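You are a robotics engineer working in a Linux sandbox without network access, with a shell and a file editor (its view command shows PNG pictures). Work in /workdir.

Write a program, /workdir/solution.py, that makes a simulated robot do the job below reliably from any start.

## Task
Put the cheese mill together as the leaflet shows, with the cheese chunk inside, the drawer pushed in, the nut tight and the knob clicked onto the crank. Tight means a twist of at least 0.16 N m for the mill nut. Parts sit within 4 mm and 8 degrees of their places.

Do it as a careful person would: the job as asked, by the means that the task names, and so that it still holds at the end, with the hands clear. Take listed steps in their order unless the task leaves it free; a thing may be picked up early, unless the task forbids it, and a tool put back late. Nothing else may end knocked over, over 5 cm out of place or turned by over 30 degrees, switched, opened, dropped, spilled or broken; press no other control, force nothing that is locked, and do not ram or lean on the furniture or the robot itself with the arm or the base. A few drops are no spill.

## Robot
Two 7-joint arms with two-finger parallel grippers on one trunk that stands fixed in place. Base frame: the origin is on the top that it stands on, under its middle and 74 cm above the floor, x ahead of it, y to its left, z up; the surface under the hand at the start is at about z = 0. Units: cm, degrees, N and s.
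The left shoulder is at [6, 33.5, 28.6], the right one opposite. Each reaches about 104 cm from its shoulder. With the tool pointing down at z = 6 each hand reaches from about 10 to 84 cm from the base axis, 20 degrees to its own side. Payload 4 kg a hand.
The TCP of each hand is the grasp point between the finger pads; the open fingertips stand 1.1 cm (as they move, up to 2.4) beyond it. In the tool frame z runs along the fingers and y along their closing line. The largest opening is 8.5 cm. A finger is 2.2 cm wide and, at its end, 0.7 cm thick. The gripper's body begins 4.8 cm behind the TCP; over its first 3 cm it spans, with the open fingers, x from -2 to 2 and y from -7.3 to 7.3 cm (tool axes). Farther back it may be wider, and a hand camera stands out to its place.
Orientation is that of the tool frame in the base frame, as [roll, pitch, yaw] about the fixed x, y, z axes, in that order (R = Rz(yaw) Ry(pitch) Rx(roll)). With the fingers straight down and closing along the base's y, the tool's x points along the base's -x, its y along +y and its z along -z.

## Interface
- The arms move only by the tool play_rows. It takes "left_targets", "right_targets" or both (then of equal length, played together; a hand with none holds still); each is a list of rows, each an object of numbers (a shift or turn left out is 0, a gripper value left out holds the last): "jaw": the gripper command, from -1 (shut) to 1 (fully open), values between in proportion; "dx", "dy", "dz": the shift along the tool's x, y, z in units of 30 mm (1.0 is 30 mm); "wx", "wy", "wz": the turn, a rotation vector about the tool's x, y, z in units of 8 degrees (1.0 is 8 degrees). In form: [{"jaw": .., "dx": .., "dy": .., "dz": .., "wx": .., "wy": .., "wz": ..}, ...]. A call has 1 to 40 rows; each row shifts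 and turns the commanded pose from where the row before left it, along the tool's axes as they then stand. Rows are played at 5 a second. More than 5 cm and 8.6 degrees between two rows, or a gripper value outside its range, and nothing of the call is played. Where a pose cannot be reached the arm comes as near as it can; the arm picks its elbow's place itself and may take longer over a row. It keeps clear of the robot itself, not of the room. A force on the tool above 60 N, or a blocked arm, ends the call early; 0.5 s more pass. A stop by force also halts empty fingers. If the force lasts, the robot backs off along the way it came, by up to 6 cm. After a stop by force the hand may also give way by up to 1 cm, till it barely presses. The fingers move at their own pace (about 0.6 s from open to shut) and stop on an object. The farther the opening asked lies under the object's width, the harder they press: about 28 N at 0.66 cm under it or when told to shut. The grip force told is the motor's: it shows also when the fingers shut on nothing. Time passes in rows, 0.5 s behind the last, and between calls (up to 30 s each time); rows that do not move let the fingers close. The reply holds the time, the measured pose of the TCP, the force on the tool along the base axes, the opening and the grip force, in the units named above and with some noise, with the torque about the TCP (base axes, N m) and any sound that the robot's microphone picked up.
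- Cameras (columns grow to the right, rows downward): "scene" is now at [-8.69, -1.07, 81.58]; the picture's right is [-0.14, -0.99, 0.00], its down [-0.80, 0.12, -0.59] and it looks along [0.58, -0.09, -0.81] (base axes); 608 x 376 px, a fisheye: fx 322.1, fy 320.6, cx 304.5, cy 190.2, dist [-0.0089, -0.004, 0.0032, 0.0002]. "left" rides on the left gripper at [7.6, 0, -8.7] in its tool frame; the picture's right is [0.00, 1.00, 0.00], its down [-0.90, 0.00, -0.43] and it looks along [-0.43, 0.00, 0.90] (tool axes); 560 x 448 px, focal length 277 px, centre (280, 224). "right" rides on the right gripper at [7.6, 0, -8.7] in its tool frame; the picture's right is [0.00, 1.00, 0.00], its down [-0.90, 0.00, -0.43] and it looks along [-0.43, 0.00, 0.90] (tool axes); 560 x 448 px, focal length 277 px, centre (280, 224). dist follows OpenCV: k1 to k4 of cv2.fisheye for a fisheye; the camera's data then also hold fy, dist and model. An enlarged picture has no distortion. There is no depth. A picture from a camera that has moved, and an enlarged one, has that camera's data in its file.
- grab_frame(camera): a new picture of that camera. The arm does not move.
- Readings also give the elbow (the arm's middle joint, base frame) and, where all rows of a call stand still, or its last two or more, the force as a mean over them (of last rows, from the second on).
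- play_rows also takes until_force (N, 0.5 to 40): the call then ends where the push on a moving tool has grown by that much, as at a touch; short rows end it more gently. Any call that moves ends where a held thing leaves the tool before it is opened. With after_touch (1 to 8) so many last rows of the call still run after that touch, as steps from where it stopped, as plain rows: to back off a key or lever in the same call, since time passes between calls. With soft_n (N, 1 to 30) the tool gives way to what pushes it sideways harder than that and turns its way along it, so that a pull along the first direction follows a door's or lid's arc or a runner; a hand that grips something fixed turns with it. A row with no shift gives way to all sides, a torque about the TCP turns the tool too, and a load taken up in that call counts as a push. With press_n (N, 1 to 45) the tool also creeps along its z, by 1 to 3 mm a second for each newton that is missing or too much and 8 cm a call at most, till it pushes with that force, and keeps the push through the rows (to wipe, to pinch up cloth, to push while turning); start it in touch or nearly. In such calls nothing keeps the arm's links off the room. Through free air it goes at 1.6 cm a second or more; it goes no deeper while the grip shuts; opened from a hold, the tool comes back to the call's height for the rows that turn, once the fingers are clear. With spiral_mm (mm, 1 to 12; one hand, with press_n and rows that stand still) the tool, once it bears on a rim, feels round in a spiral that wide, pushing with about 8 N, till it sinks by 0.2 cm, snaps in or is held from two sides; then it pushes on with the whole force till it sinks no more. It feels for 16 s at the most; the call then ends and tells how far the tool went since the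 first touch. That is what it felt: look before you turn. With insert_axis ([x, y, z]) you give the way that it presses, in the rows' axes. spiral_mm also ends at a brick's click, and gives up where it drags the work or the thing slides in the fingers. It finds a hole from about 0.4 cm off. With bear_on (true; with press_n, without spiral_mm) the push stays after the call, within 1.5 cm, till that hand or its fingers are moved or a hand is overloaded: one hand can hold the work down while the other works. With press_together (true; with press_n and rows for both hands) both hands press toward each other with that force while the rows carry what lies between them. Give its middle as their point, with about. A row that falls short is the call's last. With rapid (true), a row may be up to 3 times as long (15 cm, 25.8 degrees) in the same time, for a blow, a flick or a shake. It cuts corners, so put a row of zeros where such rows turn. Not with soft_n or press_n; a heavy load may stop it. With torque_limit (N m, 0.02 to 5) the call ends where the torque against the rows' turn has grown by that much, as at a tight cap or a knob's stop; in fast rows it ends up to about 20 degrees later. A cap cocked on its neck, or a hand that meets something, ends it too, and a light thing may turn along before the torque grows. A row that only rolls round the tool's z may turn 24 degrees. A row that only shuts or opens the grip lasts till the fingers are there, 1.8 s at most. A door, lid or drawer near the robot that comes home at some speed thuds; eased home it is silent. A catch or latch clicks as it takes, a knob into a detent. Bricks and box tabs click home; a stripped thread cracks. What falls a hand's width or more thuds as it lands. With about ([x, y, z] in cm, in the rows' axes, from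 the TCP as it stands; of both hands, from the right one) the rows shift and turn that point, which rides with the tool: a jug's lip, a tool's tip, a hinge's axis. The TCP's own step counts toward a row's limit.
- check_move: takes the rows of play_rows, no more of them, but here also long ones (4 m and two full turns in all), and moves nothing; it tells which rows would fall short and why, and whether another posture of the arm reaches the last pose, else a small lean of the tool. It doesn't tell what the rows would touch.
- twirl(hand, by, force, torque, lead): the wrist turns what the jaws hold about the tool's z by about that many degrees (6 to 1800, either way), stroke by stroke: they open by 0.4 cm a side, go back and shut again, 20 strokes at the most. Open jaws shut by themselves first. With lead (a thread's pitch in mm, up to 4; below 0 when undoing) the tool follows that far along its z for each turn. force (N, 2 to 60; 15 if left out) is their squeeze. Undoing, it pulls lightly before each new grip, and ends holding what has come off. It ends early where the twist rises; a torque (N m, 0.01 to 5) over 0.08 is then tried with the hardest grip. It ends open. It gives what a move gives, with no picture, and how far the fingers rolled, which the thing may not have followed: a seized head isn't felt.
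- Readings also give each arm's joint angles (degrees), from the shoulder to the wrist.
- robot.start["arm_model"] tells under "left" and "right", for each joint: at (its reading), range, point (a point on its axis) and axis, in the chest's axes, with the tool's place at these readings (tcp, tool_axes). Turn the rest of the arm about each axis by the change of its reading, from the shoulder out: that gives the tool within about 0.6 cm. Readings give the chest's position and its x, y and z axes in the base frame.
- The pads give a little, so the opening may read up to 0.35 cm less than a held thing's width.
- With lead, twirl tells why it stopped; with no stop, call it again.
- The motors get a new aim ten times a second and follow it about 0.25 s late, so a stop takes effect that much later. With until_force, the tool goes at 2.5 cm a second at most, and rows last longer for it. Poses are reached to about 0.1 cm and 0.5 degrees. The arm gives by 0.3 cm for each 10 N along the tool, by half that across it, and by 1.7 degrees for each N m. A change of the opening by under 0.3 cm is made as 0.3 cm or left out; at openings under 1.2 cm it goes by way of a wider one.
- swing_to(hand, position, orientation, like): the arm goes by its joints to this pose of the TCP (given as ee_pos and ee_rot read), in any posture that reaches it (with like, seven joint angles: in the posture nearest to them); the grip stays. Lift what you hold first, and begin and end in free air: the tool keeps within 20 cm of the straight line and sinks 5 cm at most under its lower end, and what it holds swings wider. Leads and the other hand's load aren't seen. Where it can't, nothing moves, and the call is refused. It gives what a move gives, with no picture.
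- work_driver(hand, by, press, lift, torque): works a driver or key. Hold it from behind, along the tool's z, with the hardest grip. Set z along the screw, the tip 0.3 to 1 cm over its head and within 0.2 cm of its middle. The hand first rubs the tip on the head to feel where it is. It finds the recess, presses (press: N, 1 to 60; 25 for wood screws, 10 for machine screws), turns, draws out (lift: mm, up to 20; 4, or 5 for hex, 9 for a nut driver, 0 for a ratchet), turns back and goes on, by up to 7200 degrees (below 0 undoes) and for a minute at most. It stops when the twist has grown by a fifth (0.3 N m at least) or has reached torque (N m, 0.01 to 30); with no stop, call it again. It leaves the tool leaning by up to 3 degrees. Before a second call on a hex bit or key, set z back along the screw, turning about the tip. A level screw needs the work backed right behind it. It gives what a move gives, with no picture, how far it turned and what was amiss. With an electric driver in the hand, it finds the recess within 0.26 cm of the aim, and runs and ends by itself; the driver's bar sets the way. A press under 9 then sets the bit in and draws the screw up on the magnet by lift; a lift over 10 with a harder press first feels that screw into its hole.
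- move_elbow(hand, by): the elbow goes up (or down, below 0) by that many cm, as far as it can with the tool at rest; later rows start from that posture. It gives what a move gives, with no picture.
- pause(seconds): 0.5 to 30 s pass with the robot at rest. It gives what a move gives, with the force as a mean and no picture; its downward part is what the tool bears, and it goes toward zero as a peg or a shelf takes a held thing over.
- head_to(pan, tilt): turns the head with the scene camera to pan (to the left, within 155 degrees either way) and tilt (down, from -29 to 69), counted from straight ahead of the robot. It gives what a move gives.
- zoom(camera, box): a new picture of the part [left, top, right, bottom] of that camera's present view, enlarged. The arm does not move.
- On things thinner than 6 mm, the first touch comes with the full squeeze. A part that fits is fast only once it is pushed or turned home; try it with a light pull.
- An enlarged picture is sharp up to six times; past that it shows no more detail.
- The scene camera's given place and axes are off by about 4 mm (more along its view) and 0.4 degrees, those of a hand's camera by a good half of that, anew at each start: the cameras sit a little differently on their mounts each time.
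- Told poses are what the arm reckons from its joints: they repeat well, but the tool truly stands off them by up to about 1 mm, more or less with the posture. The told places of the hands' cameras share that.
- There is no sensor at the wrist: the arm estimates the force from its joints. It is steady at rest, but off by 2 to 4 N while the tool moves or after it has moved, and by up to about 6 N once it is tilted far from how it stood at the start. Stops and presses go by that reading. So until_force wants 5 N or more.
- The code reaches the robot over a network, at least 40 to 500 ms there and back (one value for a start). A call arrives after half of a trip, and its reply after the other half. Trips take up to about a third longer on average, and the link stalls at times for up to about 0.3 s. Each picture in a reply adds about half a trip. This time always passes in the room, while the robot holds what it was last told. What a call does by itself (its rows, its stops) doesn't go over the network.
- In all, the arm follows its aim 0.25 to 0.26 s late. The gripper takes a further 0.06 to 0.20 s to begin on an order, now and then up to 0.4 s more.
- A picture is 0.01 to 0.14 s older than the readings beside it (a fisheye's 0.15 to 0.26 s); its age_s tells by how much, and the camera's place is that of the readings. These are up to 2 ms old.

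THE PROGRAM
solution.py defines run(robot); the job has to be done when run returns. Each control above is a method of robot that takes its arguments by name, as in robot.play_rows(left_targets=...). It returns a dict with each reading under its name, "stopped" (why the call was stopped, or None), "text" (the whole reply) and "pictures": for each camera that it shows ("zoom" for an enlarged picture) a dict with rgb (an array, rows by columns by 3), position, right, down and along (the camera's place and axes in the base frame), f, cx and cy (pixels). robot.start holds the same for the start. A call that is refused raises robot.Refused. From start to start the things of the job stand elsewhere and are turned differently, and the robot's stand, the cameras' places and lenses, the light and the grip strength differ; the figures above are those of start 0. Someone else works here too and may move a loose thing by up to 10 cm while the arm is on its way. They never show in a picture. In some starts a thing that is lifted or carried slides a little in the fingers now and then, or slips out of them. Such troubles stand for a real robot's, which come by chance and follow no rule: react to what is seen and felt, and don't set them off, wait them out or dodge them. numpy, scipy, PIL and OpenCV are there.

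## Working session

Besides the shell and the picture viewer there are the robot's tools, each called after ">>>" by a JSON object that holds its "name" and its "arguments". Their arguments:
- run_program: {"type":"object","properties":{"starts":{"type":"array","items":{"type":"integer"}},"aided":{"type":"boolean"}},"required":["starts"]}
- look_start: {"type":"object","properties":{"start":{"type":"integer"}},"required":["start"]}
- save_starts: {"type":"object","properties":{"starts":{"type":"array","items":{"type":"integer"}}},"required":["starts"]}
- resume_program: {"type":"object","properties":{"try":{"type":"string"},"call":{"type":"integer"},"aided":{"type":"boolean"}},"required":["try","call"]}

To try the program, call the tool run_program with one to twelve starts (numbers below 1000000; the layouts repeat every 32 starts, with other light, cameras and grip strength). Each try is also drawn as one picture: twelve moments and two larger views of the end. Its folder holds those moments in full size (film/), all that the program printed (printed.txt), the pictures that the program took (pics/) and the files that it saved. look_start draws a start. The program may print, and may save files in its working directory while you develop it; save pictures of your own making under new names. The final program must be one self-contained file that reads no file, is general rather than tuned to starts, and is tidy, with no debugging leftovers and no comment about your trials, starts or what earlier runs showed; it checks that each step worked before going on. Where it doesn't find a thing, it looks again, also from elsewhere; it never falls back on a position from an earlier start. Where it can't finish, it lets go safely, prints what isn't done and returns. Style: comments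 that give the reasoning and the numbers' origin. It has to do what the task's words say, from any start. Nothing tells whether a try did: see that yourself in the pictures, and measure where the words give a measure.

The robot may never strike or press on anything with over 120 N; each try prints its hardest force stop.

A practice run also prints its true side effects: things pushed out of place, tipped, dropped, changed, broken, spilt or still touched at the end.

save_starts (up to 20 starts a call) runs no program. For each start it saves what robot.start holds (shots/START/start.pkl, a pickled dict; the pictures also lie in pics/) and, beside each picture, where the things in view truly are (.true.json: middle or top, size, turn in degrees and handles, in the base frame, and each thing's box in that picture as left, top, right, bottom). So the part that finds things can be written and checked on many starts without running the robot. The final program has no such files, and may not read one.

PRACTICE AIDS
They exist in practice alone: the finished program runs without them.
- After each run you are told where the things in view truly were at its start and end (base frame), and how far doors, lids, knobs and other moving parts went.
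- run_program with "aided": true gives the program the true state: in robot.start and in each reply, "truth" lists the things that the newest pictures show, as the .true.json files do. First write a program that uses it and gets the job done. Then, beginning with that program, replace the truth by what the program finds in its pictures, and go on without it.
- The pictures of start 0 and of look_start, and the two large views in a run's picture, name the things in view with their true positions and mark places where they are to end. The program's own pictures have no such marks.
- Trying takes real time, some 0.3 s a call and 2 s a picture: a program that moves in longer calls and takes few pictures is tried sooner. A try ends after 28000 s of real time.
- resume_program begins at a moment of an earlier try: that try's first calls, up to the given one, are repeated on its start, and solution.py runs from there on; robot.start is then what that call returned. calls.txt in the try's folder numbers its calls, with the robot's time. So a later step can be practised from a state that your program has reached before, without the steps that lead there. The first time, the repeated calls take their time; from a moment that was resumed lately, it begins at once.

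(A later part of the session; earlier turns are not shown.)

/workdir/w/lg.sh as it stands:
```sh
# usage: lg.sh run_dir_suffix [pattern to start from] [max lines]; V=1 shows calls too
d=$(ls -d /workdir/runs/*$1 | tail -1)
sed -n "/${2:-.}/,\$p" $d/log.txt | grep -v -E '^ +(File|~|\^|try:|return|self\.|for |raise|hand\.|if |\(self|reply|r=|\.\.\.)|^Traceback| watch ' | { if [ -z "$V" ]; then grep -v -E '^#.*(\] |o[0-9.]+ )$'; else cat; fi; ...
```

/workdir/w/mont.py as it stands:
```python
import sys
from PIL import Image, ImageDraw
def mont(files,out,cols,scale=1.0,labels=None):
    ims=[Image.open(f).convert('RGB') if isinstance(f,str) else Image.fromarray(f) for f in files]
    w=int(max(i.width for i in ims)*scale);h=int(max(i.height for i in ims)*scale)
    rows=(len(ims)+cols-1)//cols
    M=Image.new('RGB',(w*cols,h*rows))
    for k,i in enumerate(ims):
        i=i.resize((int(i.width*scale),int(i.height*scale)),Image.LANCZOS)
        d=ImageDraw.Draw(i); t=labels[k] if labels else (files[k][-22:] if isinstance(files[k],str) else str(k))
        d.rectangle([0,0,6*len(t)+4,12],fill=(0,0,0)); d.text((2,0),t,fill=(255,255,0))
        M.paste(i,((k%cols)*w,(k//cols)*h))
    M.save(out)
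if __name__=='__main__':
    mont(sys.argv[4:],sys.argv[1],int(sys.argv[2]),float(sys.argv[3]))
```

>>> {"name": "run_program", "arguments": {"starts": [6,12,13,16,19,3], "aided": true}}

```text
start 6: the program ran to its end; ended at 821 s after 361 calls; force stops 0; side effects: none; picture: runs/031_start6/film.png
truly, at the start (base frame, cm): mill drawer middle [25.9, 17.8, 1.7], turned 24.0 degrees; grating disc middle [28.1, 36.2, 0.8], turned 3.0 degrees; cheese chunk middle [46.8, 2.6, 1.7], turned -88.0 degrees; mill barrel middle [42.1, 19.7, 3.5], turned -30.0 degrees; press plate middle [34.9, -17.0, 3.3], turned 45.0 degrees; mill lid middle [13.9, -8.5, 1.3], turned -135.0 degrees; mill crank middle [17.9, -27.8, 0.9], turned 130.0 degrees; crank knob middle [27.6, -37.3, 1.3], turned -71.0 degrees; mill nut middle [16.2, 13.0, 0.7], turned 81.0 degrees; leaflet middle [60.7, -1.7, 13.3], turned -88.0 degrees
truly, at the end (base frame, cm): mill drawer middle [31.5, 0.1, 2.7], turned -90.0 degrees; grating disc middle [33.0, 0.0, 6.6], turned -11.0 degrees; cheese chunk middle [33.0, -2.0, 7.7], turned -90.0 degrees; mill barrel middle [33.0, 0.1, 9.5], turned -14.0 degrees; press plate middle [33.0, 0.0, 12.7], turned 30.0 degrees; mill lid middle [33.0, 0.1, 13.7], turned 150.0 degrees; mill crank middle [33.0, -3.4, 15.9], turned -90.0 degrees; crank knob middle [33.0, -7.3, 17.0], turned 30.0 degrees; mill nut middle [33.0, 0.0, 16.8], turned 52.0 degrees

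start 12: the program ran to its end; ended at 934 s after 406 calls; force stops 0; side effects: none; picture: runs/031_start12/film.png
truly, at the start (base frame, cm): mill drawer middle [18.5, 33.8, 1.7], turned -53.0 degrees; grating disc middle [23.9, 9.5, 0.8], turned -68.0 degrees; cheese chunk middle [47.5, 20.1, 1.7], turned 55.0 degrees; mill barrel middle [30.4, 24.7, 3.5], turned 104.0 degrees; press plate middle [44.6, -10.2, 3.3], turned 68.0 degrees; mill lid middle [42.9, -21.1, 1.3], turned 88.0 degrees; mill crank middle [27.2, -18.6, 0.9], turned 13.0 degrees; crank knob middle [26.4, -26.4, 1.3], turned 19.0 degrees; mill nut middle [13.1, -8.6, 0.7], turned 115.0 degrees; leaflet middle [60.8, -8.4, 13.3], turned -91.0 degrees
truly, at the end (base frame, cm): mill drawer middle [31.5, -5.0, 2.7], turned -90.0 degrees; grating disc middle [33.0, -5.0, 6.6], turned -95.0 degrees; cheese chunk middle [33.1, -7.0, 7.7], turned -90.0 degrees; mill barrel middle [33.0, -5.0, 9.5], turned 26.0 degrees; press plate middle [33.0, -5.0, 12.7], turned 29.0 degrees; mill lid middle [33.0, -5.0, 13.7], turned 118.0 degrees; mill crank middle [33.0, -8.3, 15.9], turned -91.0 degrees; crank knob middle [33.0, -12.2, 17.0], turned 38.0 degrees; mill nut middle [33.0, -5.0, 16.8], turned 138.0 degrees
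Trying again: the drawer slipped out of the fingers.

start 13: the program ran to its end; ended at 1135 s after 533 calls; force stops 0; side effects: none; picture: runs/031_start13/film.png
truly, at the start (base frame, cm): mill drawer middle [35.3, 21.2, 1.7], turned -50.0 degrees; grating disc middle [24.1, 3.5, 0.8], turned -134.0 degrees; cheese chunk middle [8.9, 15.0, 1.7], turned 62.0 degrees; mill barrel middle [38.0, 9.5, 3.5], turned -86.0 degrees; press plate middle [24.9, -22.4, 3.3], turned -18.0 degrees; mill lid middle [33.2, -33.5, 1.3], turned -9.0 degrees; mill crank middle [14.0, -19.1, 0.9], turned -177.0 degrees; mill nut middle [49.1, -46.6, 0.7], turned 53.0 degrees; leaflet middle [59.0, -10.3, 13.3], turned -90.0 degrees
truly, at the end (base frame, cm): mill drawer middle [31.5, -9.9, 2.7], turned -90.0 degrees; grating disc middle [33.0, -10.0, 6.6], turned -84.0 degrees; cheese chunk middle [33.0, -12.0, 7.7], turned -90.0 degrees; mill barrel middle [33.0, -10.0, 9.5], turned -93.0 degrees; press plate middle [33.0, -10.0, 12.7], turned -30.0 degrees; mill lid middle [33.0, -10.0, 13.7], turned 6.0 degrees; mill crank middle [33.0, -13.4, 15.9], turned -90.0 degrees; crank knob middle [33.0, -17.3, 17.0], turned 109.0 degrees; mill nut middle [33.0, -10.0, 16.8], turned 116.0 degrees
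Trying again: the disc slipped out of the fingers.
Trying again: the barrel slipped out of the fingers.
Trying again: the crank slipped out of the fingers.

start 16: the program did not end by itself; ended at 138 s after 62 calls; force stops 0; side effects: none; picture: runs/031_start16/film.png
truly, at the start (base frame, cm): mill drawer middle [70.3, 14.9, 1.7], turned 5.0 degrees; grating disc middle [75.9, -7.2, 0.8], turned -96.0 degrees; cheese chunk middle [73.1, -15.8, 1.7], turned 164.0 degrees; mill barrel middle [80.4, 4.5, 3.5], turned -6.0 degrees; press plate middle [42.4, 3.5, 3.3], turned 30.0 degrees; mill lid middle [57.1, 17.4, 1.3], turned 94.0 degrees; mill crank middle [55.9, -13.4, 0.9], turned 148.0 degrees; crank knob middle [44.2, -8.3, 1.3], turned 146.0 degrees; mill nut middle [26.5, 15.3, 0.7], turned -132.0 degrees
truly, at the end (base frame, cm): mill drawer middle [70.3, 14.9, 1.7], turned 5.0 degrees; grating disc middle [75.9, -7.2, 0.8], turned -96.0 degrees; cheese chunk middle [73.1, -15.8, 1.7], turned 164.0 degrees; mill barrel middle [80.4, 4.5, 3.5], turned -6.0 degrees; press plate middle [42.4, 3.5, 3.3], turned 30.0 degrees; mill lid middle [43.2, 19.3, 1.3], turned 80.0 degrees; mill crank middle [55.9, -13.4, 0.9], turned 148.0 degrees; crank knob middle [44.2, -8.3, 1.3], turned 146.0 degrees; mill nut middle [26.5, 15.3, 0.7], turned -132.0 degrees
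Trying again: the lid slipped out of the fingers.

start 19: the program ran to its end; ended at 797 s after 336 calls; force stops 0; side effects: none; picture: runs/031_start19/film.png
truly, at the start (base frame, cm): mill drawer middle [64.6, 6.1, 1.7], turned 21.0 degrees; grating disc middle [76.3, -10.9, 0.8], turned 95.0 degrees; cheese chunk middle [91.8, 4.5, 1.7], turned -163.0 degrees; mill barrel middle [34.4, -8.6, 3.5], turned 41.0 degrees; press plate middle [27.9, 23.0, 3.3], turned -40.0 degrees; mill lid middle [18.8, 0.8, 1.3], turned 60.0 degrees; mill crank middle [38.1, 7.6, 0.9], turned 113.0 degrees; crank knob middle [39.4, 16.0, 1.3], turned 88.0 degrees; mill nut middle [51.3, -15.5, 0.7], turned -117.0 degrees; leaflet middle [44.0, -31.1, 13.3], turned 179.0 degrees
truly, at the end (base frame, cm): grating disc middle [50.0, -3.0, 6.6], turned 116.0 degrees; mill barrel middle [50.1, -3.0, 9.5], turned 56.0 degrees; mill lid middle [50.1, -3.0, 13.7], turned 120.0 degrees; mill crank middle [46.6, -3.0, 15.9], turned 180.0 degrees; crank knob middle [42.7, -3.0, 17.0], turned 44.0 degrees; mill nut middle [50.0, -3.0, 16.8], turned -117.0 degrees

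start 3: the program ran to its end; ended at 2472 s after 798 calls; force stops 0; side effects: none; picture: runs/031_start3/film.png
truly, at the start (base frame, cm): mill drawer middle [28.7, 7.3, 1.7], turned 32.0 degrees; grating disc middle [10.7, 14.7, 0.8], turned 32.0 degrees; cheese chunk middle [24.8, 31.0, 1.7], turned 33.0 degrees; mill barrel middle [50.2, 20.8, 3.5], turned -73.0 degrees; press plate middle [34.4, -23.3, 3.3], turned 113.0 degrees; mill lid middle [31.4, -34.9, 1.3], turned 34.0 degrees; mill crank middle [15.5, -6.0, 0.9], turned 128.0 degrees; crank knob middle [18.0, -27.9, 1.3], turned 170.0 degrees; mill nut middle [21.7, -34.6, 0.7], turned 134.0 degrees; leaflet middle [52.1, -10.2, 13.3], turned -86.0 degrees
truly, at the end (base frame, cm): mill drawer middle [31.5, -10.0, 2.7], turned -90.0 degrees; grating disc middle [33.0, -9.9, 6.6], turned -35.0 degrees; mill barrel middle [33.1, -9.9, 9.5], turned -103.0 degrees; press plate middle [33.0, -9.9, 12.7], turned 162.0 degrees; mill lid middle [33.1, -9.8, 13.7], turned 46.0 degrees; mill crank middle [33.8, -13.2, 15.5], turned -76.0 degrees; crank knob middle [18.0, -27.9, 1.3], turned 170.0 degrees; mill nut middle [21.7, -34.6, 0.7], turned 134.0 degrees
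Trying again: the disc slipped out of the fingers.
EXC Trouble('the crank could not be found')
```

```bash
cd /workdir && W=170 sh w/lg.sh 031_start3 '== plate' 75
```

```text
== plate at call 195 cpu 56 mem 329 152
> fit plate
> take plate left w1.5 tilt 20 slant 0 seat True
   fit51 inspect plate sup 0.91 seen 1.00 [34.59 -23.47 -0.02] [0.0 0 -7.2] moved [0 0 -0.02] 2.8deg err[0.18 -0.18 -0.02]
   fit52 inspect plate sup 0.95 seen 0.91 [34.57 -23.50 -0.05] [0.1 -0.1 -7.2] moved [-0.02 -0.02 -0.03] 0.1deg err[0.16 -0.20 -0.05]
> insert left
   fit53 see_seat spindle sup 0.97 seen 1.00 [33.17 -10.15 0.01] [0 -0.1 179.9] moved [0.20 -0.13 0.01] 0.0deg
   fit54 see_load plate sup 0.78 seen 0.71 [33.22 -10.18 18.75] [0.1 0.1 30.4] moved [0.07 0.01 -0.01] 0.5deg err[0.13 -0.19 -0.05]
plate left [ 0.01 -0.   -0.01]
> confirm left plate
> see_at_mill plate left
   fit55 check plate sup 0.88 seen 0.91 [33.20 -10.14 9.31] [0.0 -0.6 -90.3] moved [0.21 -0.13 -0.04] 0.7deg err[0.20 -0.11 -0.09]
== lid at call 222 cpu 58 mem 329 152
> fit lid
> take lid left w4.78 tilt 20 slant 0 seat True
   fit57 inspect lid sup 1.00 seen 1.00 [31.59 -35.05 0.10] [0.0 0 0] moved [0.00 0 0.09] 0.0deg err[0.19 -0.15 0.10]
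   fit58 inspect lid sup 0.99 seen 1.00 [31.58 -35.11 0.06] [0.0 0 0] moved [-0.01 -0.06 -0.04] 0.0deg err[0.18 -0.21 0.06]
> insert left
   fit59 see_seat spindle sup 1.00 seen 0.68 [33.14 -10.14 0.01] [0 -0.1 179.9] moved [0.16 -0.13 0.01] 0.0deg
   fit60 see_load lid sup 0.97 seen 0.82 [33.26 -10.14 18.76] [0.2 0 15.1] moved [0.05 0 -0.03] 0.2deg err[0.16 -0.15 0.06]
lid left [-0.03 -0.02  0.1 ]
> confirm left lid
> see_at_mill lid left
   fit61 check lid sup 0.97 seen 0.95 [33.12 -10.16 12.49] [-0.2 0 -179.8] moved [0.13 -0.14 0.14] 0.3deg err[0.12 -0.16 0.09]
== crank at call 248 cpu 61 mem 329 152
> fit crank
> take crank left w2.85 tilt 10 slant 0 seat True
   fit65 inspect crank sup 0.81 seen 1.00 [3.84 -17.92 -0.01] [0 0 -134.3] moved [-0.01 0 -0.01] 0.1deg err[0.15 -0.16 0.04]
   fit66 inspect crank sup 0.76 seen 1.00 [3.81 -17.94 -0.04] [0.0 0 -134.2] moved [-0.03 -0.02 -0.03] 0.1deg err[0.13 -0.19 0.01]
> insert left
   fit67 see_seat spindle sup 1.00 seen 0.67 [33.14 -10.09 0.01] [0 -0.1 179.9] moved [0.16 -0.08 0.01] 0.0deg
   fit68 see_load crank sup 0.77 seen 0.87 [33.22 -10.23 18.65] [-0.2 3.5 -89.2] moved [0.11 -0.13 -0.06] 3.6deg err[0.17 -0.06 -0.11]
crank left [-0.02  0.02 -0.02]
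> confirm left crank
> see_at_mill crank left
   fit69 check crank sup 0.19 seen 0.91 [33.02 -10.21 14.97] [-0.6 0.6 -88.9] moved [0.03 -0.20 0.02] 1.4deg err[-0.01 -0.10 0.39]
   fit70 check crank sup 0.35 seen 0.98 [33.10 -10.24 15.25] [-3.7 9.1 -90.5] moved [0.11 -0.20 0.01] 4.1deg err[0.03 -0.23 0.17]
   fit71 check crank sup 0.42 seen 0.97 [33.19 -10.16 15.41] [-0.3 15.8 -91.7] moved [0.19 -0.08 -0.12] 2.4deg err[-0.01 -0.18 -0.07]
   fit72 check crank sup 0.21 seen 0.84 [32.97 -10.14 14.76] [-0.4 0.1 -88.6] moved [-0.03 -0.12 -0.19] 1.5deg err[-0.05 -0.02 0.21]
   fit73 check crank sup 0.25 seen 0.93 [33.05 -10.12 14.91] [-0.9 7.6 -89.8] moved [0.06 -0.08 -0.33] 1.1deg err[-0.02 -0.09 -0.08]
   fit74 check crank sup 0.32 seen 0.98 [33.06 -10.14 15.42] [0.3 16.4 -89.8] moved [0.07 -0.05 -0.11] 2.4deg err[-0.03 -0.15 -0.10]
   fit75 check crank sup 0.28 seen 0.83 [32.79 -10.69 14.80] [0.6 0.4 -82.0] moved [0.11 -0.12 -0.15] 2.0deg err[0.13 -0.54 0.22]
   fit76 check crank sup 0.23 seen 1.00 [32.67 -10.04 14.99] [0.5 0 -80.6] moved [0 0.03 0.04] 0.7deg err[0.10 0.13 0.44]
   fit77 check crank sup 0.21 seen 0.99 [33.09 -10.31 15.13] [-1.7 1.2 -89.2] moved [0.10 0.20 0.18] 2.2deg err[0.06 -0.21 0.51]
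   fit78 check crank sup 0.20 seen 1.00 [32.69 -10.00 15.59] [1.8 1.7 -80.5] moved [0.01 0.07 -0.16] 2.5deg err[0.10 0.14 0.94]
   fit79 check crank sup 0.23 seen 1.00 [33.31 -9.93 15.90] [-0.1 -0.5 -89.3] moved [0.07 0.08 0.15] 0.9deg err[0.25 0.20 1.38]
   fit80 check crank sup 0.13 seen 1.00 [32.92 -10.18 15.65] [-0.2 0.8 -109.2] moved [0.05 0.03 -0.10] 1.2deg err[-1.27 0.11 1.05]
   fit81 check crank sup 0.16 seen 1.00 [32.87 -9.54 16.43] [0.8 -0.3 -80.1] moved [-0.05 0.02 -0.12] 0.9deg err[0.32 0.63 1.89]
   fit82 check crank sup 0.29 seen 1.00 [33.43 -9.78 16.43] [0.6 0.2 -88.7] moved [-0.07 -0.01 -0.12] 1.6deg err[0.39 0.34 1.87]
   fit83 check crank sup 0.29 seen 1.00 [33.18 -10.03 16.31] [-0.1 0.1 -82.1] moved [0.01 0.03 -0.24] 2.0deg err[0.53 0.12 1.76]
   fit84 check crank sup 0.23 seen 0.83 [32.99 -10.07 14.77] [-0.5 3.4 -89.6] moved [-0.01 -0.05 -0.18] 3.4deg err[-0.08 0 0.02]
   fit85 check crank sup 0.22 seen 0.87 [33.03 -10.06 14.82] [2.3 5.4 -89.8] moved [0.04 -0.03 -0.43] 2.8deg err[-0.10 -0.02 -0.05]
   fit86 check crank sup 0.43 seen 0.98 [33.06 -10.14 15.46] [-0.9 17.1 -90.0] moved [0.07 -0.06 -0.07] 3.2deg err[-0.03 -0.16 -0.10]
   fit87 check crank sup 0.23 seen 0.83 [32.99 -10.07 14.77] [-0.5 3.4 -89.6] moved [-0.01 -0.05 -0.18] 3.4deg err[-0.08 0 0.02]
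   fit88 check crank sup 0.20 seen 0.85 [33.45 -10.38 14.74] [0.4 -2.9 -98.5] moved [-0.11 -0.07 -0.21] 3.4deg err[-0.13 -0.17 0.36]
   fit89 check crank sup 0.27 seen 0.99 [33.13 -10.37 15.01] [-1.1 1.9 -88.0] moved [-0.11 0.14 0.06] 3.0deg err[0.17 -0.28 0.35]
   fit90 check crank sup 0.24 seen 0.99 [33.07 -10.30 15.34] [1.7 2.8 -91.7] moved [0.08 -0.04 -0.41] 3.7deg err[-0.15 -0.22 0.63]
   fit91 check crank sup 0.17 seen 1.00 [32.80 -9.85 15.74] [-0.6 1.9 -90.7] moved [0.06 -0.08 -0.01] 2.1deg err[-0.33 0.24 1.08]
   fit92 check crank sup 0.19 seen 1.00 [33.29 -10.03 15.67] [0.8 -2.3 -98.7] moved [-0.02 0.04 -0.08] 2.9deg err[-0.31 0.17 1.26]
   fit93 check crank sup 0.14 seen 1.00 [32.81 -9.94 16.58] [2.3 1.2 -92.2] moved [0.07 0.08 0.03] 3.4deg err[-0.45 0.17 1.96]
   fit94 check crank sup 0.12 seen 1.00 [32.82 -9.95 16.54] [1.0 -0.3 -59.1] moved [-0.03 0 -0.01] 1.5deg err[1.39 0.63 2.01]
   fit95 check crank sup 0.15 seen 1.00 [32.87 -10.08 16.32] [-0.9 -0.7 -70.9] moved [0.00 -0.12 -0.23] 1.4deg err[0.85 0.24 1.81]
> search_for crank
> see_at_mill crank
   fit96 check crank sup 0.31 seen 0.99 [32.99 -10.08 14.97] [0.5 1.1 -90.8] moved [0 -0.06 0.02] 1.4deg err[-0.16 0.02 0.36]
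   fit97 check crank sup 0.43 seen 0.99 [33.06 -9.88 15.14] [1.0 7.7 -90.8] moved [0.07 0.15 -0.10] 1.5deg err[-0.10 0.14 0.14]
   fit98 check crank sup 0.71 seen 1.00 [33.01 -10.08 15.71] [-0.5 17.0 -90.1] moved [0.02 0.01 0.18] 3.0deg err[-0.09 -0.09 0.16]
   fit99 check crank sup 0.30 seen 0.82 [33.10 -10.04 14.82] [0 3.3 -91.0] moved [0.11 -0.03 -0.13] 3.4deg err[-0.06 0.03 0.07]
   fit100 check crank sup 0.34 seen 0.99 [33.05 -9.90 15.12] [0.8 7.4 -90.3] moved [0.06 0.14 -0.12] 1.0deg err[-0.08 0.13 0.14]
   fit101 check crank sup 0.78 seen 0.99 [33.04 -10.02 15.64] [0.9 20.0 -89.2] moved [0.05 0.06 0.11] 6.1deg err[-0.02 -0.03 -0.09]
   fit102 check crank sup 0.27 seen 0.82 [32.77 -10.64 14.69] [0.3 -0.4 -81.9] moved [0.09 -0.08 -0.26] 1.9deg err[0.12 -0.48 0.16]
   fit103 check crank sup 0.23 seen 0.99 [32.74 -10.07 14.98] [0.2 -0.7 -81.3] moved [0.06 -0.01 0.03] 1.4deg err[0.13 0.10 0.47]
   fit104 check crank sup 0.30 seen 1.00 [33.05 -10.29 15.27] [1.7 3.4 -91.3] moved [0.06 0.23 0.32] 4.0deg err[-0.15 -0.22 0.52]
   fit105 check crank sup 0.28 seen 1.00 [33.02 -10.26 15.53] [0.3 1.0 -82.9] moved [0.10 0.06 -0.22] 3.0deg err[0.32 -0.13 0.92]
   fit106 check crank sup 0.20 seen 1.00 [33.19 -10.04 15.53] [-0.7 1.3 -90.0] moved [-0.05 -0.02 -0.21] 1.4deg err[0.11 0.06 0.91]
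```

```bash
cd /workdir && W=170 sh w/lg.sh 031_start3 '== crank' 3000 | grep -v 'check crank' | head -70 | cut -c1-140; ls runs/031_start3 | grep -E 'fit(071|098|101)'; python3 w/mont.py /tmp/m.png 3 1 runs/031_start3/fit071*.jpg runs/031_start3/fit098*.jpg runs/031_start3/fit068*.jpg
```

```text
== crank at call 248 cpu 61 mem 329 152
> fit crank
> take crank left w2.85 tilt 10 slant 0 seat True
   fit65 inspect crank sup 0.81 seen 1.00 [3.84 -17.92 -0.01] [0 0 -134.3] moved [-0.01 0 -0.01] 0.1deg err[0.15 -0.16 0.04]
   fit66 inspect crank sup 0.76 seen 1.00 [3.81 -17.94 -0.04] [0.0 0 -134.2] moved [-0.03 -0.02 -0.03] 0.1deg err[0.13 -0.19 0.01]
> insert left
   fit67 see_seat spindle sup 1.00 seen 0.67 [33.14 -10.09 0.01] [0 -0.1 179.9] moved [0.16 -0.08 0.01] 0.0deg
   fit68 see_load crank sup 0.77 seen 0.87 [33.22 -10.23 18.65] [-0.2 3.5 -89.2] moved [0.11 -0.13 -0.06] 3.6deg err[0.17 -0.06 -0.11]
crank left [-0.02  0.02 -0.02]
> confirm left crank
> see_at_mill crank left
> search_for crank
> see_at_mill crank
< False
> make_room crank 
> drag crank right  
#292 t597 r 16r {'until_force': 7} [33.09 -13.39 18.00] [-179.9 0 60.2] F[2 3 3] o0.0 stopped in row 14 (right hand): the force on the tool 
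#293 t603 r 24r {'press_n': 7, 'insert_axis': [1.0842021724855044e-19, 0.0017453283658983225, 0.9999984769132876]} [32.82 -16.32 18.03] [-17
#294 t606 r 7r  [32.84 -16.37 20.02] [-176.0 -5.2 56.8] F[3 3 2] o0.0 stops so far: 1
#295 t608 r 7r  [33.08 -20.27 32.06] [179.5 0.6 60.1] F[1 1 2] o0.0 stops so far: 1
> search_for crank
#296 t609 l jaw1.00  [37.23 26.33 68.66] [-172.4 -54.3 -12.3] F[2 1 1] o8.52 stops so far: 1
#297 t612 r swing_to  [37.22 -26.26 68.74] [172.1 -54.2 12.4] F[4 1 -2] o0.0 q[-4 -25 -11 75 0 75 -0] stops so far: 1
#298 t616 l swing_to  [31.59 -14.54 28.84] [-180.0 -25.1 -60.1] F[0 -0 1] o8.52 q[60 16 -2 96 2 42 -4] stops so far: 1
#300 t621 l swing_to  [37.12 26.34 68.74] [-172.3 -54.5 -12.4] F[2 -0 0] o8.52 q[-4 -25 -11 75 0 75 0] stops so far: 1
> identify crank 
#305 t638 l jaw1.00  [37.16 26.31 68.72] [-172.2 -54.4 -12.4] F[2 -0 0] o8.52 stops so far: 1
#306 t642 l swing_to  [22.19 44.83 16.76] [179.9 0.2 29.9] F[-1 1 -1] o8.52 q[-32 -2 5 139 0 43 6] stops so far: 1
#308 t644 l jaw1.00  [22.23 44.83 16.76] [179.9 0.2 29.9] F[-1 1 -0] o8.52 stops so far: 1
#309 t647 l swing_to  [18.75 46.85 16.73] [179.8 0 90.0] F[-0 -1 0] o8.52 q[-64 -4 -15 140 -2 43 -40] stops so far: 1
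   ident2 crank None true [33.00 -13.40 15.50]
< False
> identify crank 
#311 t666 l jaw1.00  [18.76 46.84 16.73] [179.8 0 89.9] F[-0 -1 0] o8.52 stops so far: 1
#312 t671 l swing_to  [45.90 27.39 58.41] [-177.4 -40.9 -7.2] F[3 0 1] o8.52 q[-4 -12 -11 79 0 72 -1] stops so far: 1
#313 t675 l swing_to  [42.40 -20.94 16.56] [-179.8 -0.2 -90.1] F[-0 -2 0] o8.52 q[53 54 -9 46 8 79 31] stops so far: 1
#315 t676 l jaw1.00  [42.42 -20.90 16.59] [-179.8 -0.2 -90.0] F[-0 -2 -0] o8.52 stops so far: 1
#316 t680 l swing_to  [38.93 -18.93 16.62] [-179.9 0.2 -149.9] F[0 0 1] o8.52 q[56 48 -4 58 3 73 91] stops so far: 1
   ident3 crank None true [33.00 -13.40 15.50]
< False
#318 t699 l jaw1.00  [38.94 -18.93 16.62] [-179.9 0.2 -149.9] F[0 0 1] o8.52 stops so far: 1
#319 t701 l swing_to  [33.24 -23.51 28.97] [180.0 -25.2 -119.9] F[0 0 1] o8.52 q[53 37 0 62 -24 72 73] stops so far: 1
#321 t705 l jaw1.00  [33.24 -23.51 28.88] [180.0 -25.1 -120.0] F[0 0 1] o8.52 stops so far: 1
#322 t708 l swing_to  [30.34 7.84 28.89] [-179.9 -25.0 -60.1] F[-1 -0 -0] o8.52 q[30 -8 -6 123 -16 43 33] stops so far: 1
> identify crank 
#324 t711 l jaw1.00  [30.33 7.78 28.92] [-179.9 -24.9 -60.1] F[-1 -1 -0] o8.52 stops so far: 1
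#325 t716 l swing_to  [35.67 -28.19 16.71] [-180.0 -0.1 -60.1] F[-1 0 0] o8.52 q[64 60 2 33 -2 87 -3] stops so far: 1
#327 t718 l jaw1.00  [35.68 -28.17 16.74] [-180.0 -0.1 -60.1] F[-1 0 0] o8.52 stops so far: 1
#328 t722 l swing_to  [37.68 -24.72 16.80] [179.8 0.1 -0.2] F[-2 0 0] o8.52 q[60 56 -3 43 2 81 -62] stops so far: 1
   ident4 crank None true [33.00 -13.40 15.50]
< False
> identify crank 
#330 t741 l jaw1.00  [37.68 -24.73 16.80] [179.8 0.1 -0.3] F[-2 0 0] o8.52 stops so far: 1
#331 t743 l swing_to  [36.95 -28.31 16.73] [179.9 0.1 -0.3] F[-1 0 0] o8.52 q[62 62 -2 29 2 89 -63] stops so far: 1
#333 t744 l jaw1.00  [36.96 -28.31 16.77] [179.8 0.1 -0.3] F[-1 0 0] o8.52 stops so far: 1
#334 t748 l swing_to  [34.92 -24.78 16.81] [179.8 0.1 60.0] F[-3 2 2] o8.52 q[63 53 -0 48 0 79 -124] stops so far: 1
   ident5 crank None true [33.00 -13.40 15.50]
< False
#336 t769 r jaw1.00  [37.24 -26.26 68.72] [172.0 -54.1 12.6] F[4 1 -1] o8.49 stops so far: 1
#337 t773 l swing_to  [51.20 1.84 49.92] [154.7 -11.5 29.8] F[-0 -1 0] o8.52 q[29 14 -6 61 0 77 -62] stops so far: 1
#338 t777 l swing_to  [37.18 26.33 68.71] [-172.0 -54.4 -12.4] F[2 -0 2] o8.52 q[-4 -25 -11 75 1 75 -0] stops so far: 1
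#339 t780 r swing_to  [51.91 -25.97 28.85] [-180.0 -25.1 -0.1] F[3 -1 1] o8.49 q[15 7 3 108 7 40 -16] stops so far: 1
> identify crank 
#341 t785 r jaw1.00  [51.91 -25.99 28.93] [-180.0 -25.1 -0.1] F[3 -1 1] o8.49 stops so far: 1
#342 t788 r swing_to  [56.78 -31.90 36.31] [-163.8 -16.3 -46.6] F[2 2 -1] o8.49 q[3 11 1 89 1 58 -46] stops so far: 1
#343 t792 r swing_to  [59.46 -41.48 16.77] [-179.9 0 -119.9] F[1 -1 3] o8.49 q[-6 38 6 78 -4 64 -108] stops so far: 1
#345 t794 r jaw1.00  [59.46 -41.47 16.79] [-179.9 0 -119.9] F[1 -1 3] o8.49 stops so far: 1
#346 t799 r swing_to  [49.14 -64.84 22.41] [-177.0 -2.5 -53.0] F[3 1 2] o8.49 q[-43 33 -9 78 3 66 -18] stops so far: 1
#347 t805 r swing_to  [60.73 -39.36 17.19] [179.9 -20.1 59.9] F[1 0 0] o8.49 q[-34 40 -29 84 -2 53 73] stops so far: 1
   ident6 crank None true [33.00 -13.40 15.50]
fit071.pkl
fit071_check_crank.jpg
fit098.pkl
fit098_check_crank.jpg
fit101.pkl
fit101_check_crank.jpg
```

View /tmp/m.png

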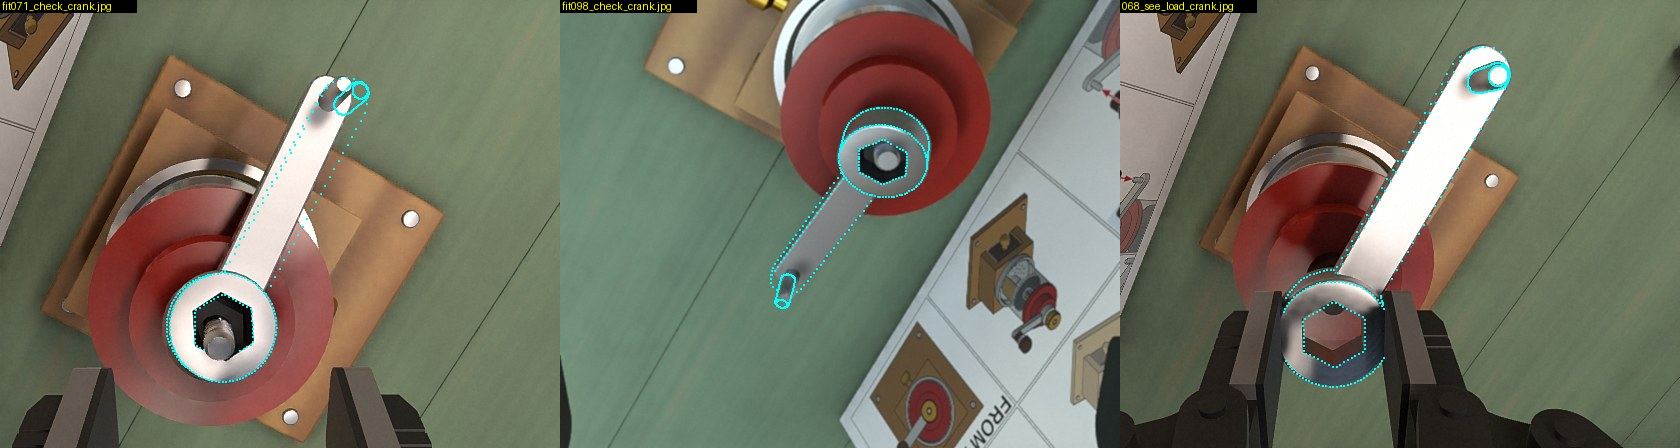

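```bash
cd /workdir && cat w/ed.py w/t52.py w/t25.py; sed -n 1,75p w/src/b_shapes.py
```

```text
def sub(f,a,b,n=1):
    f='/workdir/w/'+f; s=open(f).read(); assert s.count(a)==n or (n==0 and a in s),(f,a,s.count(a)); open(f,'w').write(s.replace(a,b))
def between(f,a,b,new):
    """replace from the start of a up to (not including) b"""
    f='/workdir/w/'+f; s=open(f).read(); i=s.index(a); j=s.index(b,i) if b else len(s); open(f,'w').write(s[:i]+new+s[j:])
from t25 import *
import resource
def mem(): return resource.getrusage(resource.RUSAGE_SELF).ru_maxrss//1024
W=state('/workdir/runs/030_start8/state_7lid.pkl'); sc=W.scene; sc.poses['lid']=pose((35.87,10.18,-.05)); W.hands[0].q=np.array([50,22,11,107,-5,51,54.]); print(mem())
t0=time.time(); p=W.plan_for('lid'); print(p and p.grasp.tilt,mem(),time.time()-t0)
W=state('/workdir/runs/030_start12/state_2nut.pkl'); sc=W.scene; sc.poses['nut']=pose((21.7,-13.4,0))@RESTS['nut'][2]
t0=time.time(); p=W.plan_for('nut'); print(p and (p.grasp.tilt,lean(p.stands[0])),mem(),time.time()-t0)
from dev import *
import devrun
class R: pass
def state(path):
    r=R(); r.Refused=Exception; return devrun.restore(r,path)
if __name__=='__main__':
    W=state('/workdir/runs/022_start7/state_knob.pkl'); sc=W.scene
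    p=W.plan_for('knob'); h=p.hand; print(h.side,p.posture.round(),h.q.round(),p.grasp.tilt)
    q=np.linspace(h.q,p.posture,8); B=hand_balls(3.8)
    for o in sc.poses:
        r=W.planner.room(h,q,B,skip=[k for k in sc.poses if k!=o])
        if r.min()<4: print(o,r)
    T,sp=h.arm.spine(q[-1:]); print(T[0]); print(sp[0].T); print(POST.distance(np.eye(4),sp[0]))
# ----------------------------------------------------------------------------------- shapes

class Solid:
    """A convex piece: an outline (anticlockwise), scaled and stacked by (scale, z) pairs.

    It keeps its edges as sample points with the normals of the two faces that meet there.
    `holes` are outlines drawn on its end faces. A solid that is not `opaque` hides nothing."""

    def __init__(self, outline, stack, holes=(), at=np.eye(4), opaque=True, glass=False):
        outline = np.asarray(outline, float)
        rings = np.array([np.c_[outline * s, np.full(len(outline), z)] for s, z in stack])
        self.at, self.opaque, self.round = at, opaque and not glass, len(outline) > 12
        self.low, self.high = rings.min((0, 1)), rings.max((0, 1))
        self.bore = np.abs(holes[0]).max() if holes else -np.inf
        after = np.roll(rings, -1, 1)
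        sides = unit(np.cross(after[:-1] - rings[:-1], rings[1:] - rings[:-1]))
        top = np.tile([0, 0, 1.0], (1, len(outline), 1))
        faces = np.concatenate([-top, sides, top])
        edges = [(rings, after, faces[:-1], faces[1:]),
                 (rings[:-1], rings[1:], np.roll(sides, 1, 1), sides)]
        for hole, end in itertools.product(holes, (0, -1)):
            a = np.c_[hole, np.full(len(hole), stack[end][1])]
            edges.append((a, np.roll(a, -1, 0), np.tile(faces[end, 0], (len(a), 1)), np.zeros_like(a)))
        a, b, n1, n2 = (np.vstack([e[k].reshape(-1, 3) for e in edges]) for k in range(4))
        length = np.linalg.norm(b - a, axis=1)
        spacing = np.clip(np.max(self.high - self.low) / 25, 0.1, 0.8)
        count = np.ceil(length / spacing).astype(int)
        i = np.repeat(np.arange(len(a)), count)
        share = np.concatenate([(np.arange(n) + 0.5) / n for n in count])
        R = at[:3, :3]
        self.points = apply(at, a[i] + share[:, None] * (b - a)[i])
        self.tangents, self.n1, self.n2 = unit(b - a)[i] @ R.T, n1[i] @ R.T, n2[i] @ R.T
        self.lengths = (length / count)[i]
        # Faces that meet at over 50 degrees show an edge; flatter ones only as an outline.
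        self.sharp = (self.n1 * self.n2).sum(1) < np.cos(np.radians(50))
        self.always = self.sharp & glass
        self.corners = apply(at, rings.reshape(-1, 3))
        few = slice(None, None, 2 if self.round else 1)
        self.normals = np.vstack([sides[:, few].reshape(-1, 3), faces[[0, -1], 0]]) @ R.T
        on_face = np.vstack([rings[:-1, few].reshape(-1, 3), rings[[0, -1], 0]])
        self.offsets = (self.normals * apply(at, on_face)).sum(1)

    def hides(self, points, eye, skin):
        """Which sight lines from the eye to the points pass more than `skin` deep through it."""
        outside = points @ self.normals.T - self.offsets + skin
        rate = (eye - points) @ self.normals.T
        t = -outside / np.where(np.abs(rate) < 1e-9, 1e-9, rate)
        return np.where(rate < 0, t, 0).max(1).clip(0) < np.where(rate < 0, 1, t).min(1).clip(None, 1)

    def distance(self, points):
        """Distance from its bounding tube or box, below 0 inside."""
        p = (points - self.at[:3, 3]) @ self.at[:3, :3]
        d = np.abs(p - (self.low + self.high) / 2) - (self.high - self.low) / 2
        if self.round:
            r = np.hypot(p[..., 0], p[..., 1])
            d = np.stack([np.maximum(r - self.high[0], self.bore - r), d[..., 2]], -1)
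        return np.linalg.norm(d.clip(0), axis=-1) + d.max(-1).clip(None, 0)


def turned(*profile, **options):
    return Solid(ring(1), profile, **options)


def oblong(x0, x1, y0, y1):
    return np.array([[x0, y0], [x1, y0], [x1, y1], [x0, y1]])


def bevelled(x, y, bevel):
    quarter = np.array([[x, y - bevel], [x - bevel, y]])
    return np.vstack([quarter, quarter[::-1] * [-1, 1], -quarter, quarter[::-1] * [1, -1]])


def block(x0, x1, y0, y1, z0, z1, **options):
    return Solid(oblong(x0, x1, y0, y1), [(1, z0), (1, z1)], **options)
```

```bash
cd /workdir && sed -n 75,230p w/src/b_shapes.py
```

```text
class Shape:
    """A rigid thing made of convex solids."""

    def __init__(self, *solids, black=False):
        self.solids, self.black = solids, black
        for name in ('points', 'tangents', 'n1', 'n2', 'lengths', 'sharp', 'always', 'corners'):
            setattr(self, name, np.concatenate([getattr(s, name) for s in solids]))
        self.middle = (self.corners.min(0) + self.corners.max(0)) / 2
        self.radius = np.linalg.norm(self.corners - self.middle, axis=1).max()

    def hides(self, T, points, eye, skin=0.03):
        points, eye = apply(inv(T), points), apply(inv(T), eye)
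        hidden = np.zeros(len(points), bool)
        for solid in self.solids:
            if solid.opaque:
                hidden |= solid.hides(points, eye, skin)
        return hidden

    def edges(self, T, eye, others=()):
        """Indices of the edge samples that can be seen from the eye, past the other things."""
        sight = unit(apply(inv(T), eye) - self.points)
        front1, front2 = (sight * self.n1).sum(1) > 0, (sight * self.n2).sum(1) > 0
        i = np.flatnonzero((front1 != front2) | (self.sharp & front1) | self.always)
        i = i[~self.hides(T, apply(T, self.points[i]), eye)]
        if self.black and lean(T) > 45:
            # Only level faces gleam. Without them, an edge with the thing on both sides does not show.
            beside, behind = 0.15 * unit(np.cross(sight[i], self.tangents[i])), self.points[i] - 10 * sight[i]
            i = i[~(self.hides(T, apply(T, behind + beside), eye) & self.hides(T, apply(T, behind - beside), eye))]
        for shape, U in others:
            i = i[~shape.hides(U, apply(T, self.points[i]), eye, skin=0.0)]
        return i

    def distance(self, T, points):
        local = (points - T[:3, 3]) @ T[:3, :3]
        return np.min([s.distance(local) for s in self.solids], 0)


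# The mill's frame: the origin on the table under the spindle, x out of the drawer's slot.
APRON, DECK, SPINDLE_TOP = 1.0, 5.8, 17.35
MILL = Shape(
    block(-5.98, 9.38, -6.9, 6.9, 0, APRON),
    block(-4.68, 4.68, -4.68, 4.68, APRON, DECK),
    turned((4.39, DECK), (4.39, 6.8), holes=[ring(3.95)], opaque=False),
    turned((0.39, 5.5), (0.39, SPINDLE_TOP - 0.15), (0.3, SPINDLE_TOP)))

# The leaflet's frame: the origin under the middle of its lower edge, x the way it faces.
LEAFLET = Shape(block(-0.2, 0, -21, 21, 0, 30.5, at=pose(pitch=-30.2)), block(-19.3, 0, -21, 21, 0, 0.2))

# The head's post with its foot and bracket, and an arm's foot, in the base frame.
POST = Shape(turned((4.9, 0), (4.9, 8.5)), block(-7, 6.9, -2.7, 2.7, 8.5, 10.5),
             turned((1.8, 0), (1.8, 52), at=pose((-0.4, 0, 10), pitch=-14.3)))
ARM_FOOT = Shape(turned((5, 0), (5, 35)))
HEAD = Shape(turned((9, 60), (9, 92), at=pose((-11, 0, 0))))

CHEESE_OUTLINE = [(-0.92, -0.9), (0, -2.05), (0.5, -1.42), (0.8, -0.73), (0.92, 0),
                  (0.8, 0.73), (0.5, 1.42), (0, 2.05), (-0.92, 0.9)]

# Each part's frame: the origin in the middle of its underside as it sits in the mill, z up;
# x toward the drawer's knob, the cheese's rind, a flat of the hexagon, the crank's pin.
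PIN_AT, PIN_TOP, CRANK_ARM_TOP = 7.15, 1.9, 0.6
SHAPES = {
    'drawer': Shape(Solid(bevelled(3.93, 2.88, 0.2), [(0.96, 0), (1, 0.14), (1, 3.22), (0.96, 3.36)]),
                    block(-3.66, 3.66, -2.61, 2.61, 3.06, 3.36, opaque=False),      # the rim's inner edge
                    turned((0.49, 3.9), (0.49, 4.7), at=pose((0, 0, 1.72), pitch=90)),
                    turned((0.49, 4.7), (0.87, 5), (0.87, 5.82), (0.72, 5.97), at=pose((0, 0, 1.72), pitch=90))),
    'disc': Shape(turned((3.7, 0), (3.7, 0.15), holes=[ring(0.45)]),
                  turned((0.8, 0.15), (0.8, 1.6), holes=[ring(0.45)])),
    'cheese': Shape(Solid(CHEESE_OUTLINE, [(1, 0), (1, 3.4)])),
    'barrel': Shape(turned((3.7, 0), (3.7, 7), holes=[ring(3.3)], glass=True)),
    'plate': Shape(turned((3.15, 0), (3.15, 0.4), holes=[ring(0.45)]),
                   Solid(ring(0.866, 6, 30), [(1, 0.4), (1, 6.6)], holes=[ring(0.45)]), black=True),
    'lid': Shape(turned((3.2, 0), (3.2, 0.6)), turned((3.76, 0.6), (3.76, 1.2)),
                 turned((2.39, 1.2), (2.39, 2.6), holes=[ring(0.95)])),
    'crank': Shape(turned((1.44, 0), (1.44, 1.03), holes=[ring(0.9, 6, 30)]),
                   Solid([(1.25, -0.65), (7.45, -0.65), (7.85, -0.4), (8, 0), (7.85, 0.4), (7.45, 0.65),
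                          (1.25, 0.65)], [(1, 0), (1, CRANK_ARM_TOP)]),
                   turned((0.27, CRANK_ARM_TOP), (0.27, PIN_TOP - 0.08), (0.21, PIN_TOP),
                          at=pose((PIN_AT, 0, 0)))),
    'nut': Shape(turned((0.82, 0), (0.9, 0.08), (0.9, 0.4), holes=[ring(0.5)]),
                 turned((1.32, 0.4), (1.36, 0.52), (1.36, 1.28), (1.32, 1.4), holes=[ring(0.43)])),
    'knob': Shape(turned((0.81, 0), (0.89, 0.1), (0.89, 1.36), holes=[ring(0.38)]),
                  turned((0.89, 1.36), (1.13, 1.66), (1.24, 1.8), (1.24, 2.62), (1.11, 2.9), (0.61, 3.1))),
}
ORDER = list(SHAPES)

# Where the parts sit in the mill's frame: each height is the sum of the parts under it. The
# leaflet draws the cheese and the crank to the right of the drawer.
SEATS = {
    'drawer': pose((0.55, 0, APRON)), 'disc': pose((0, 0, DECK)), 'cheese': pose((0, 2, 5.95), 90),
    'barrel': pose((0, 0, 5.95)), 'plate': pose((0, 0, 9.35), 90), 'lid': pose((0, 0, 12.35)),
    'crank': pose((0, 0, 14.95), 90), 'nut': pose((0, 0, 16.1)),
    'knob': pose((0, PIN_AT, 14.95 + CRANK_ARM_TOP)),
}
# The turn about its z after which a part looks the same; 0 for a round one.
PERIOD = {'drawer': 360, 'cheese': 360, 'crank': 360, 'plate': 60}
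REVERSIBLE = ('cheese', 'barrel')       # the same either end up


def spun_like(name, T, reference):
    """T turned toward the reference, as far as that leaves the part the same."""
    if name in REVERSIBLE and T[:3, 2] @ reference[:3, 2] < 0:
        T = T @ pose((0, 0, 2 * SHAPES[name].middle[2]), roll=180)
    off = bearing((inv(T) @ reference)[:, 0])
    return T @ pose(yaw=off - wrap(off, PERIOD[name]) if name in PERIOD else off)


def middle_of(name, T):
    return apply(T, SHAPES[name].middle)


def lowest(name, T):
    return apply(T, SHAPES[name].corners)[:, 2].min()


def resting(name, pitch=0.0, roll=0.0, spin=0.0):
    """The part's pose on the table, so spun about its own z and tipped, with its middle over the origin."""
    T = pose(pitch=pitch, roll=roll) @ pose(yaw=spin)
    x, y, _ = middle_of(name, T)
    return moved(T, [-x, -y, -lowest(name, T)])


# The ways in which a part can lie after a fall, upright first. The odd angles are those at which
# two of its edges touch the table.
RESTS = {name: [resting(name, *angles) for angles in [(), *fallen]] for name, fallen in {
    'drawer': [(0, 90), (0, -90), (180,), (-90,)], 'disc': [(153.4,), (180,)], 'cheese': [(90,), (-90,)],
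    'barrel': [(90,)], 'plate': [(111.2, 0, 30)], 'lid': [(180,), (90,)],
    'crank': [(186,), (6, 90), (6, -90)], 'nut': [(90,), (180,)], 'knob': [(93,), (75,), (180,)]}.items()}


def period_of(name, T):
    """The turn about the vertical after which a part that lies at T looks the same."""
    return PERIOD.get(name, 0) if not 15 < lean(T) < 165 else 360


def rests_like(name, T):
    """The part's rests, the one that is tipped most like T first."""
    return sorted(RESTS[name], key=lambda R: -R[2, :3] @ T[2, :3])


def settled(name, T, rest=None):
    """The part's pose when it has fallen from T into a rest. Left to itself it takes the nearest
    one, or rights itself from up to 70 degrees."""
    if rest is None:
        rest = RESTS[name][0] if lean(T) < 70 else rests_like(name, T)[0]
    turn = T[:3, :3] @ rest[:3, :3].T
    return pose((*middle_of(name, T)[:2], 0), bearing([turn[0, 0] + turn[1, 1], turn[1, 0] - turn[0, 1]])) @ rest
```

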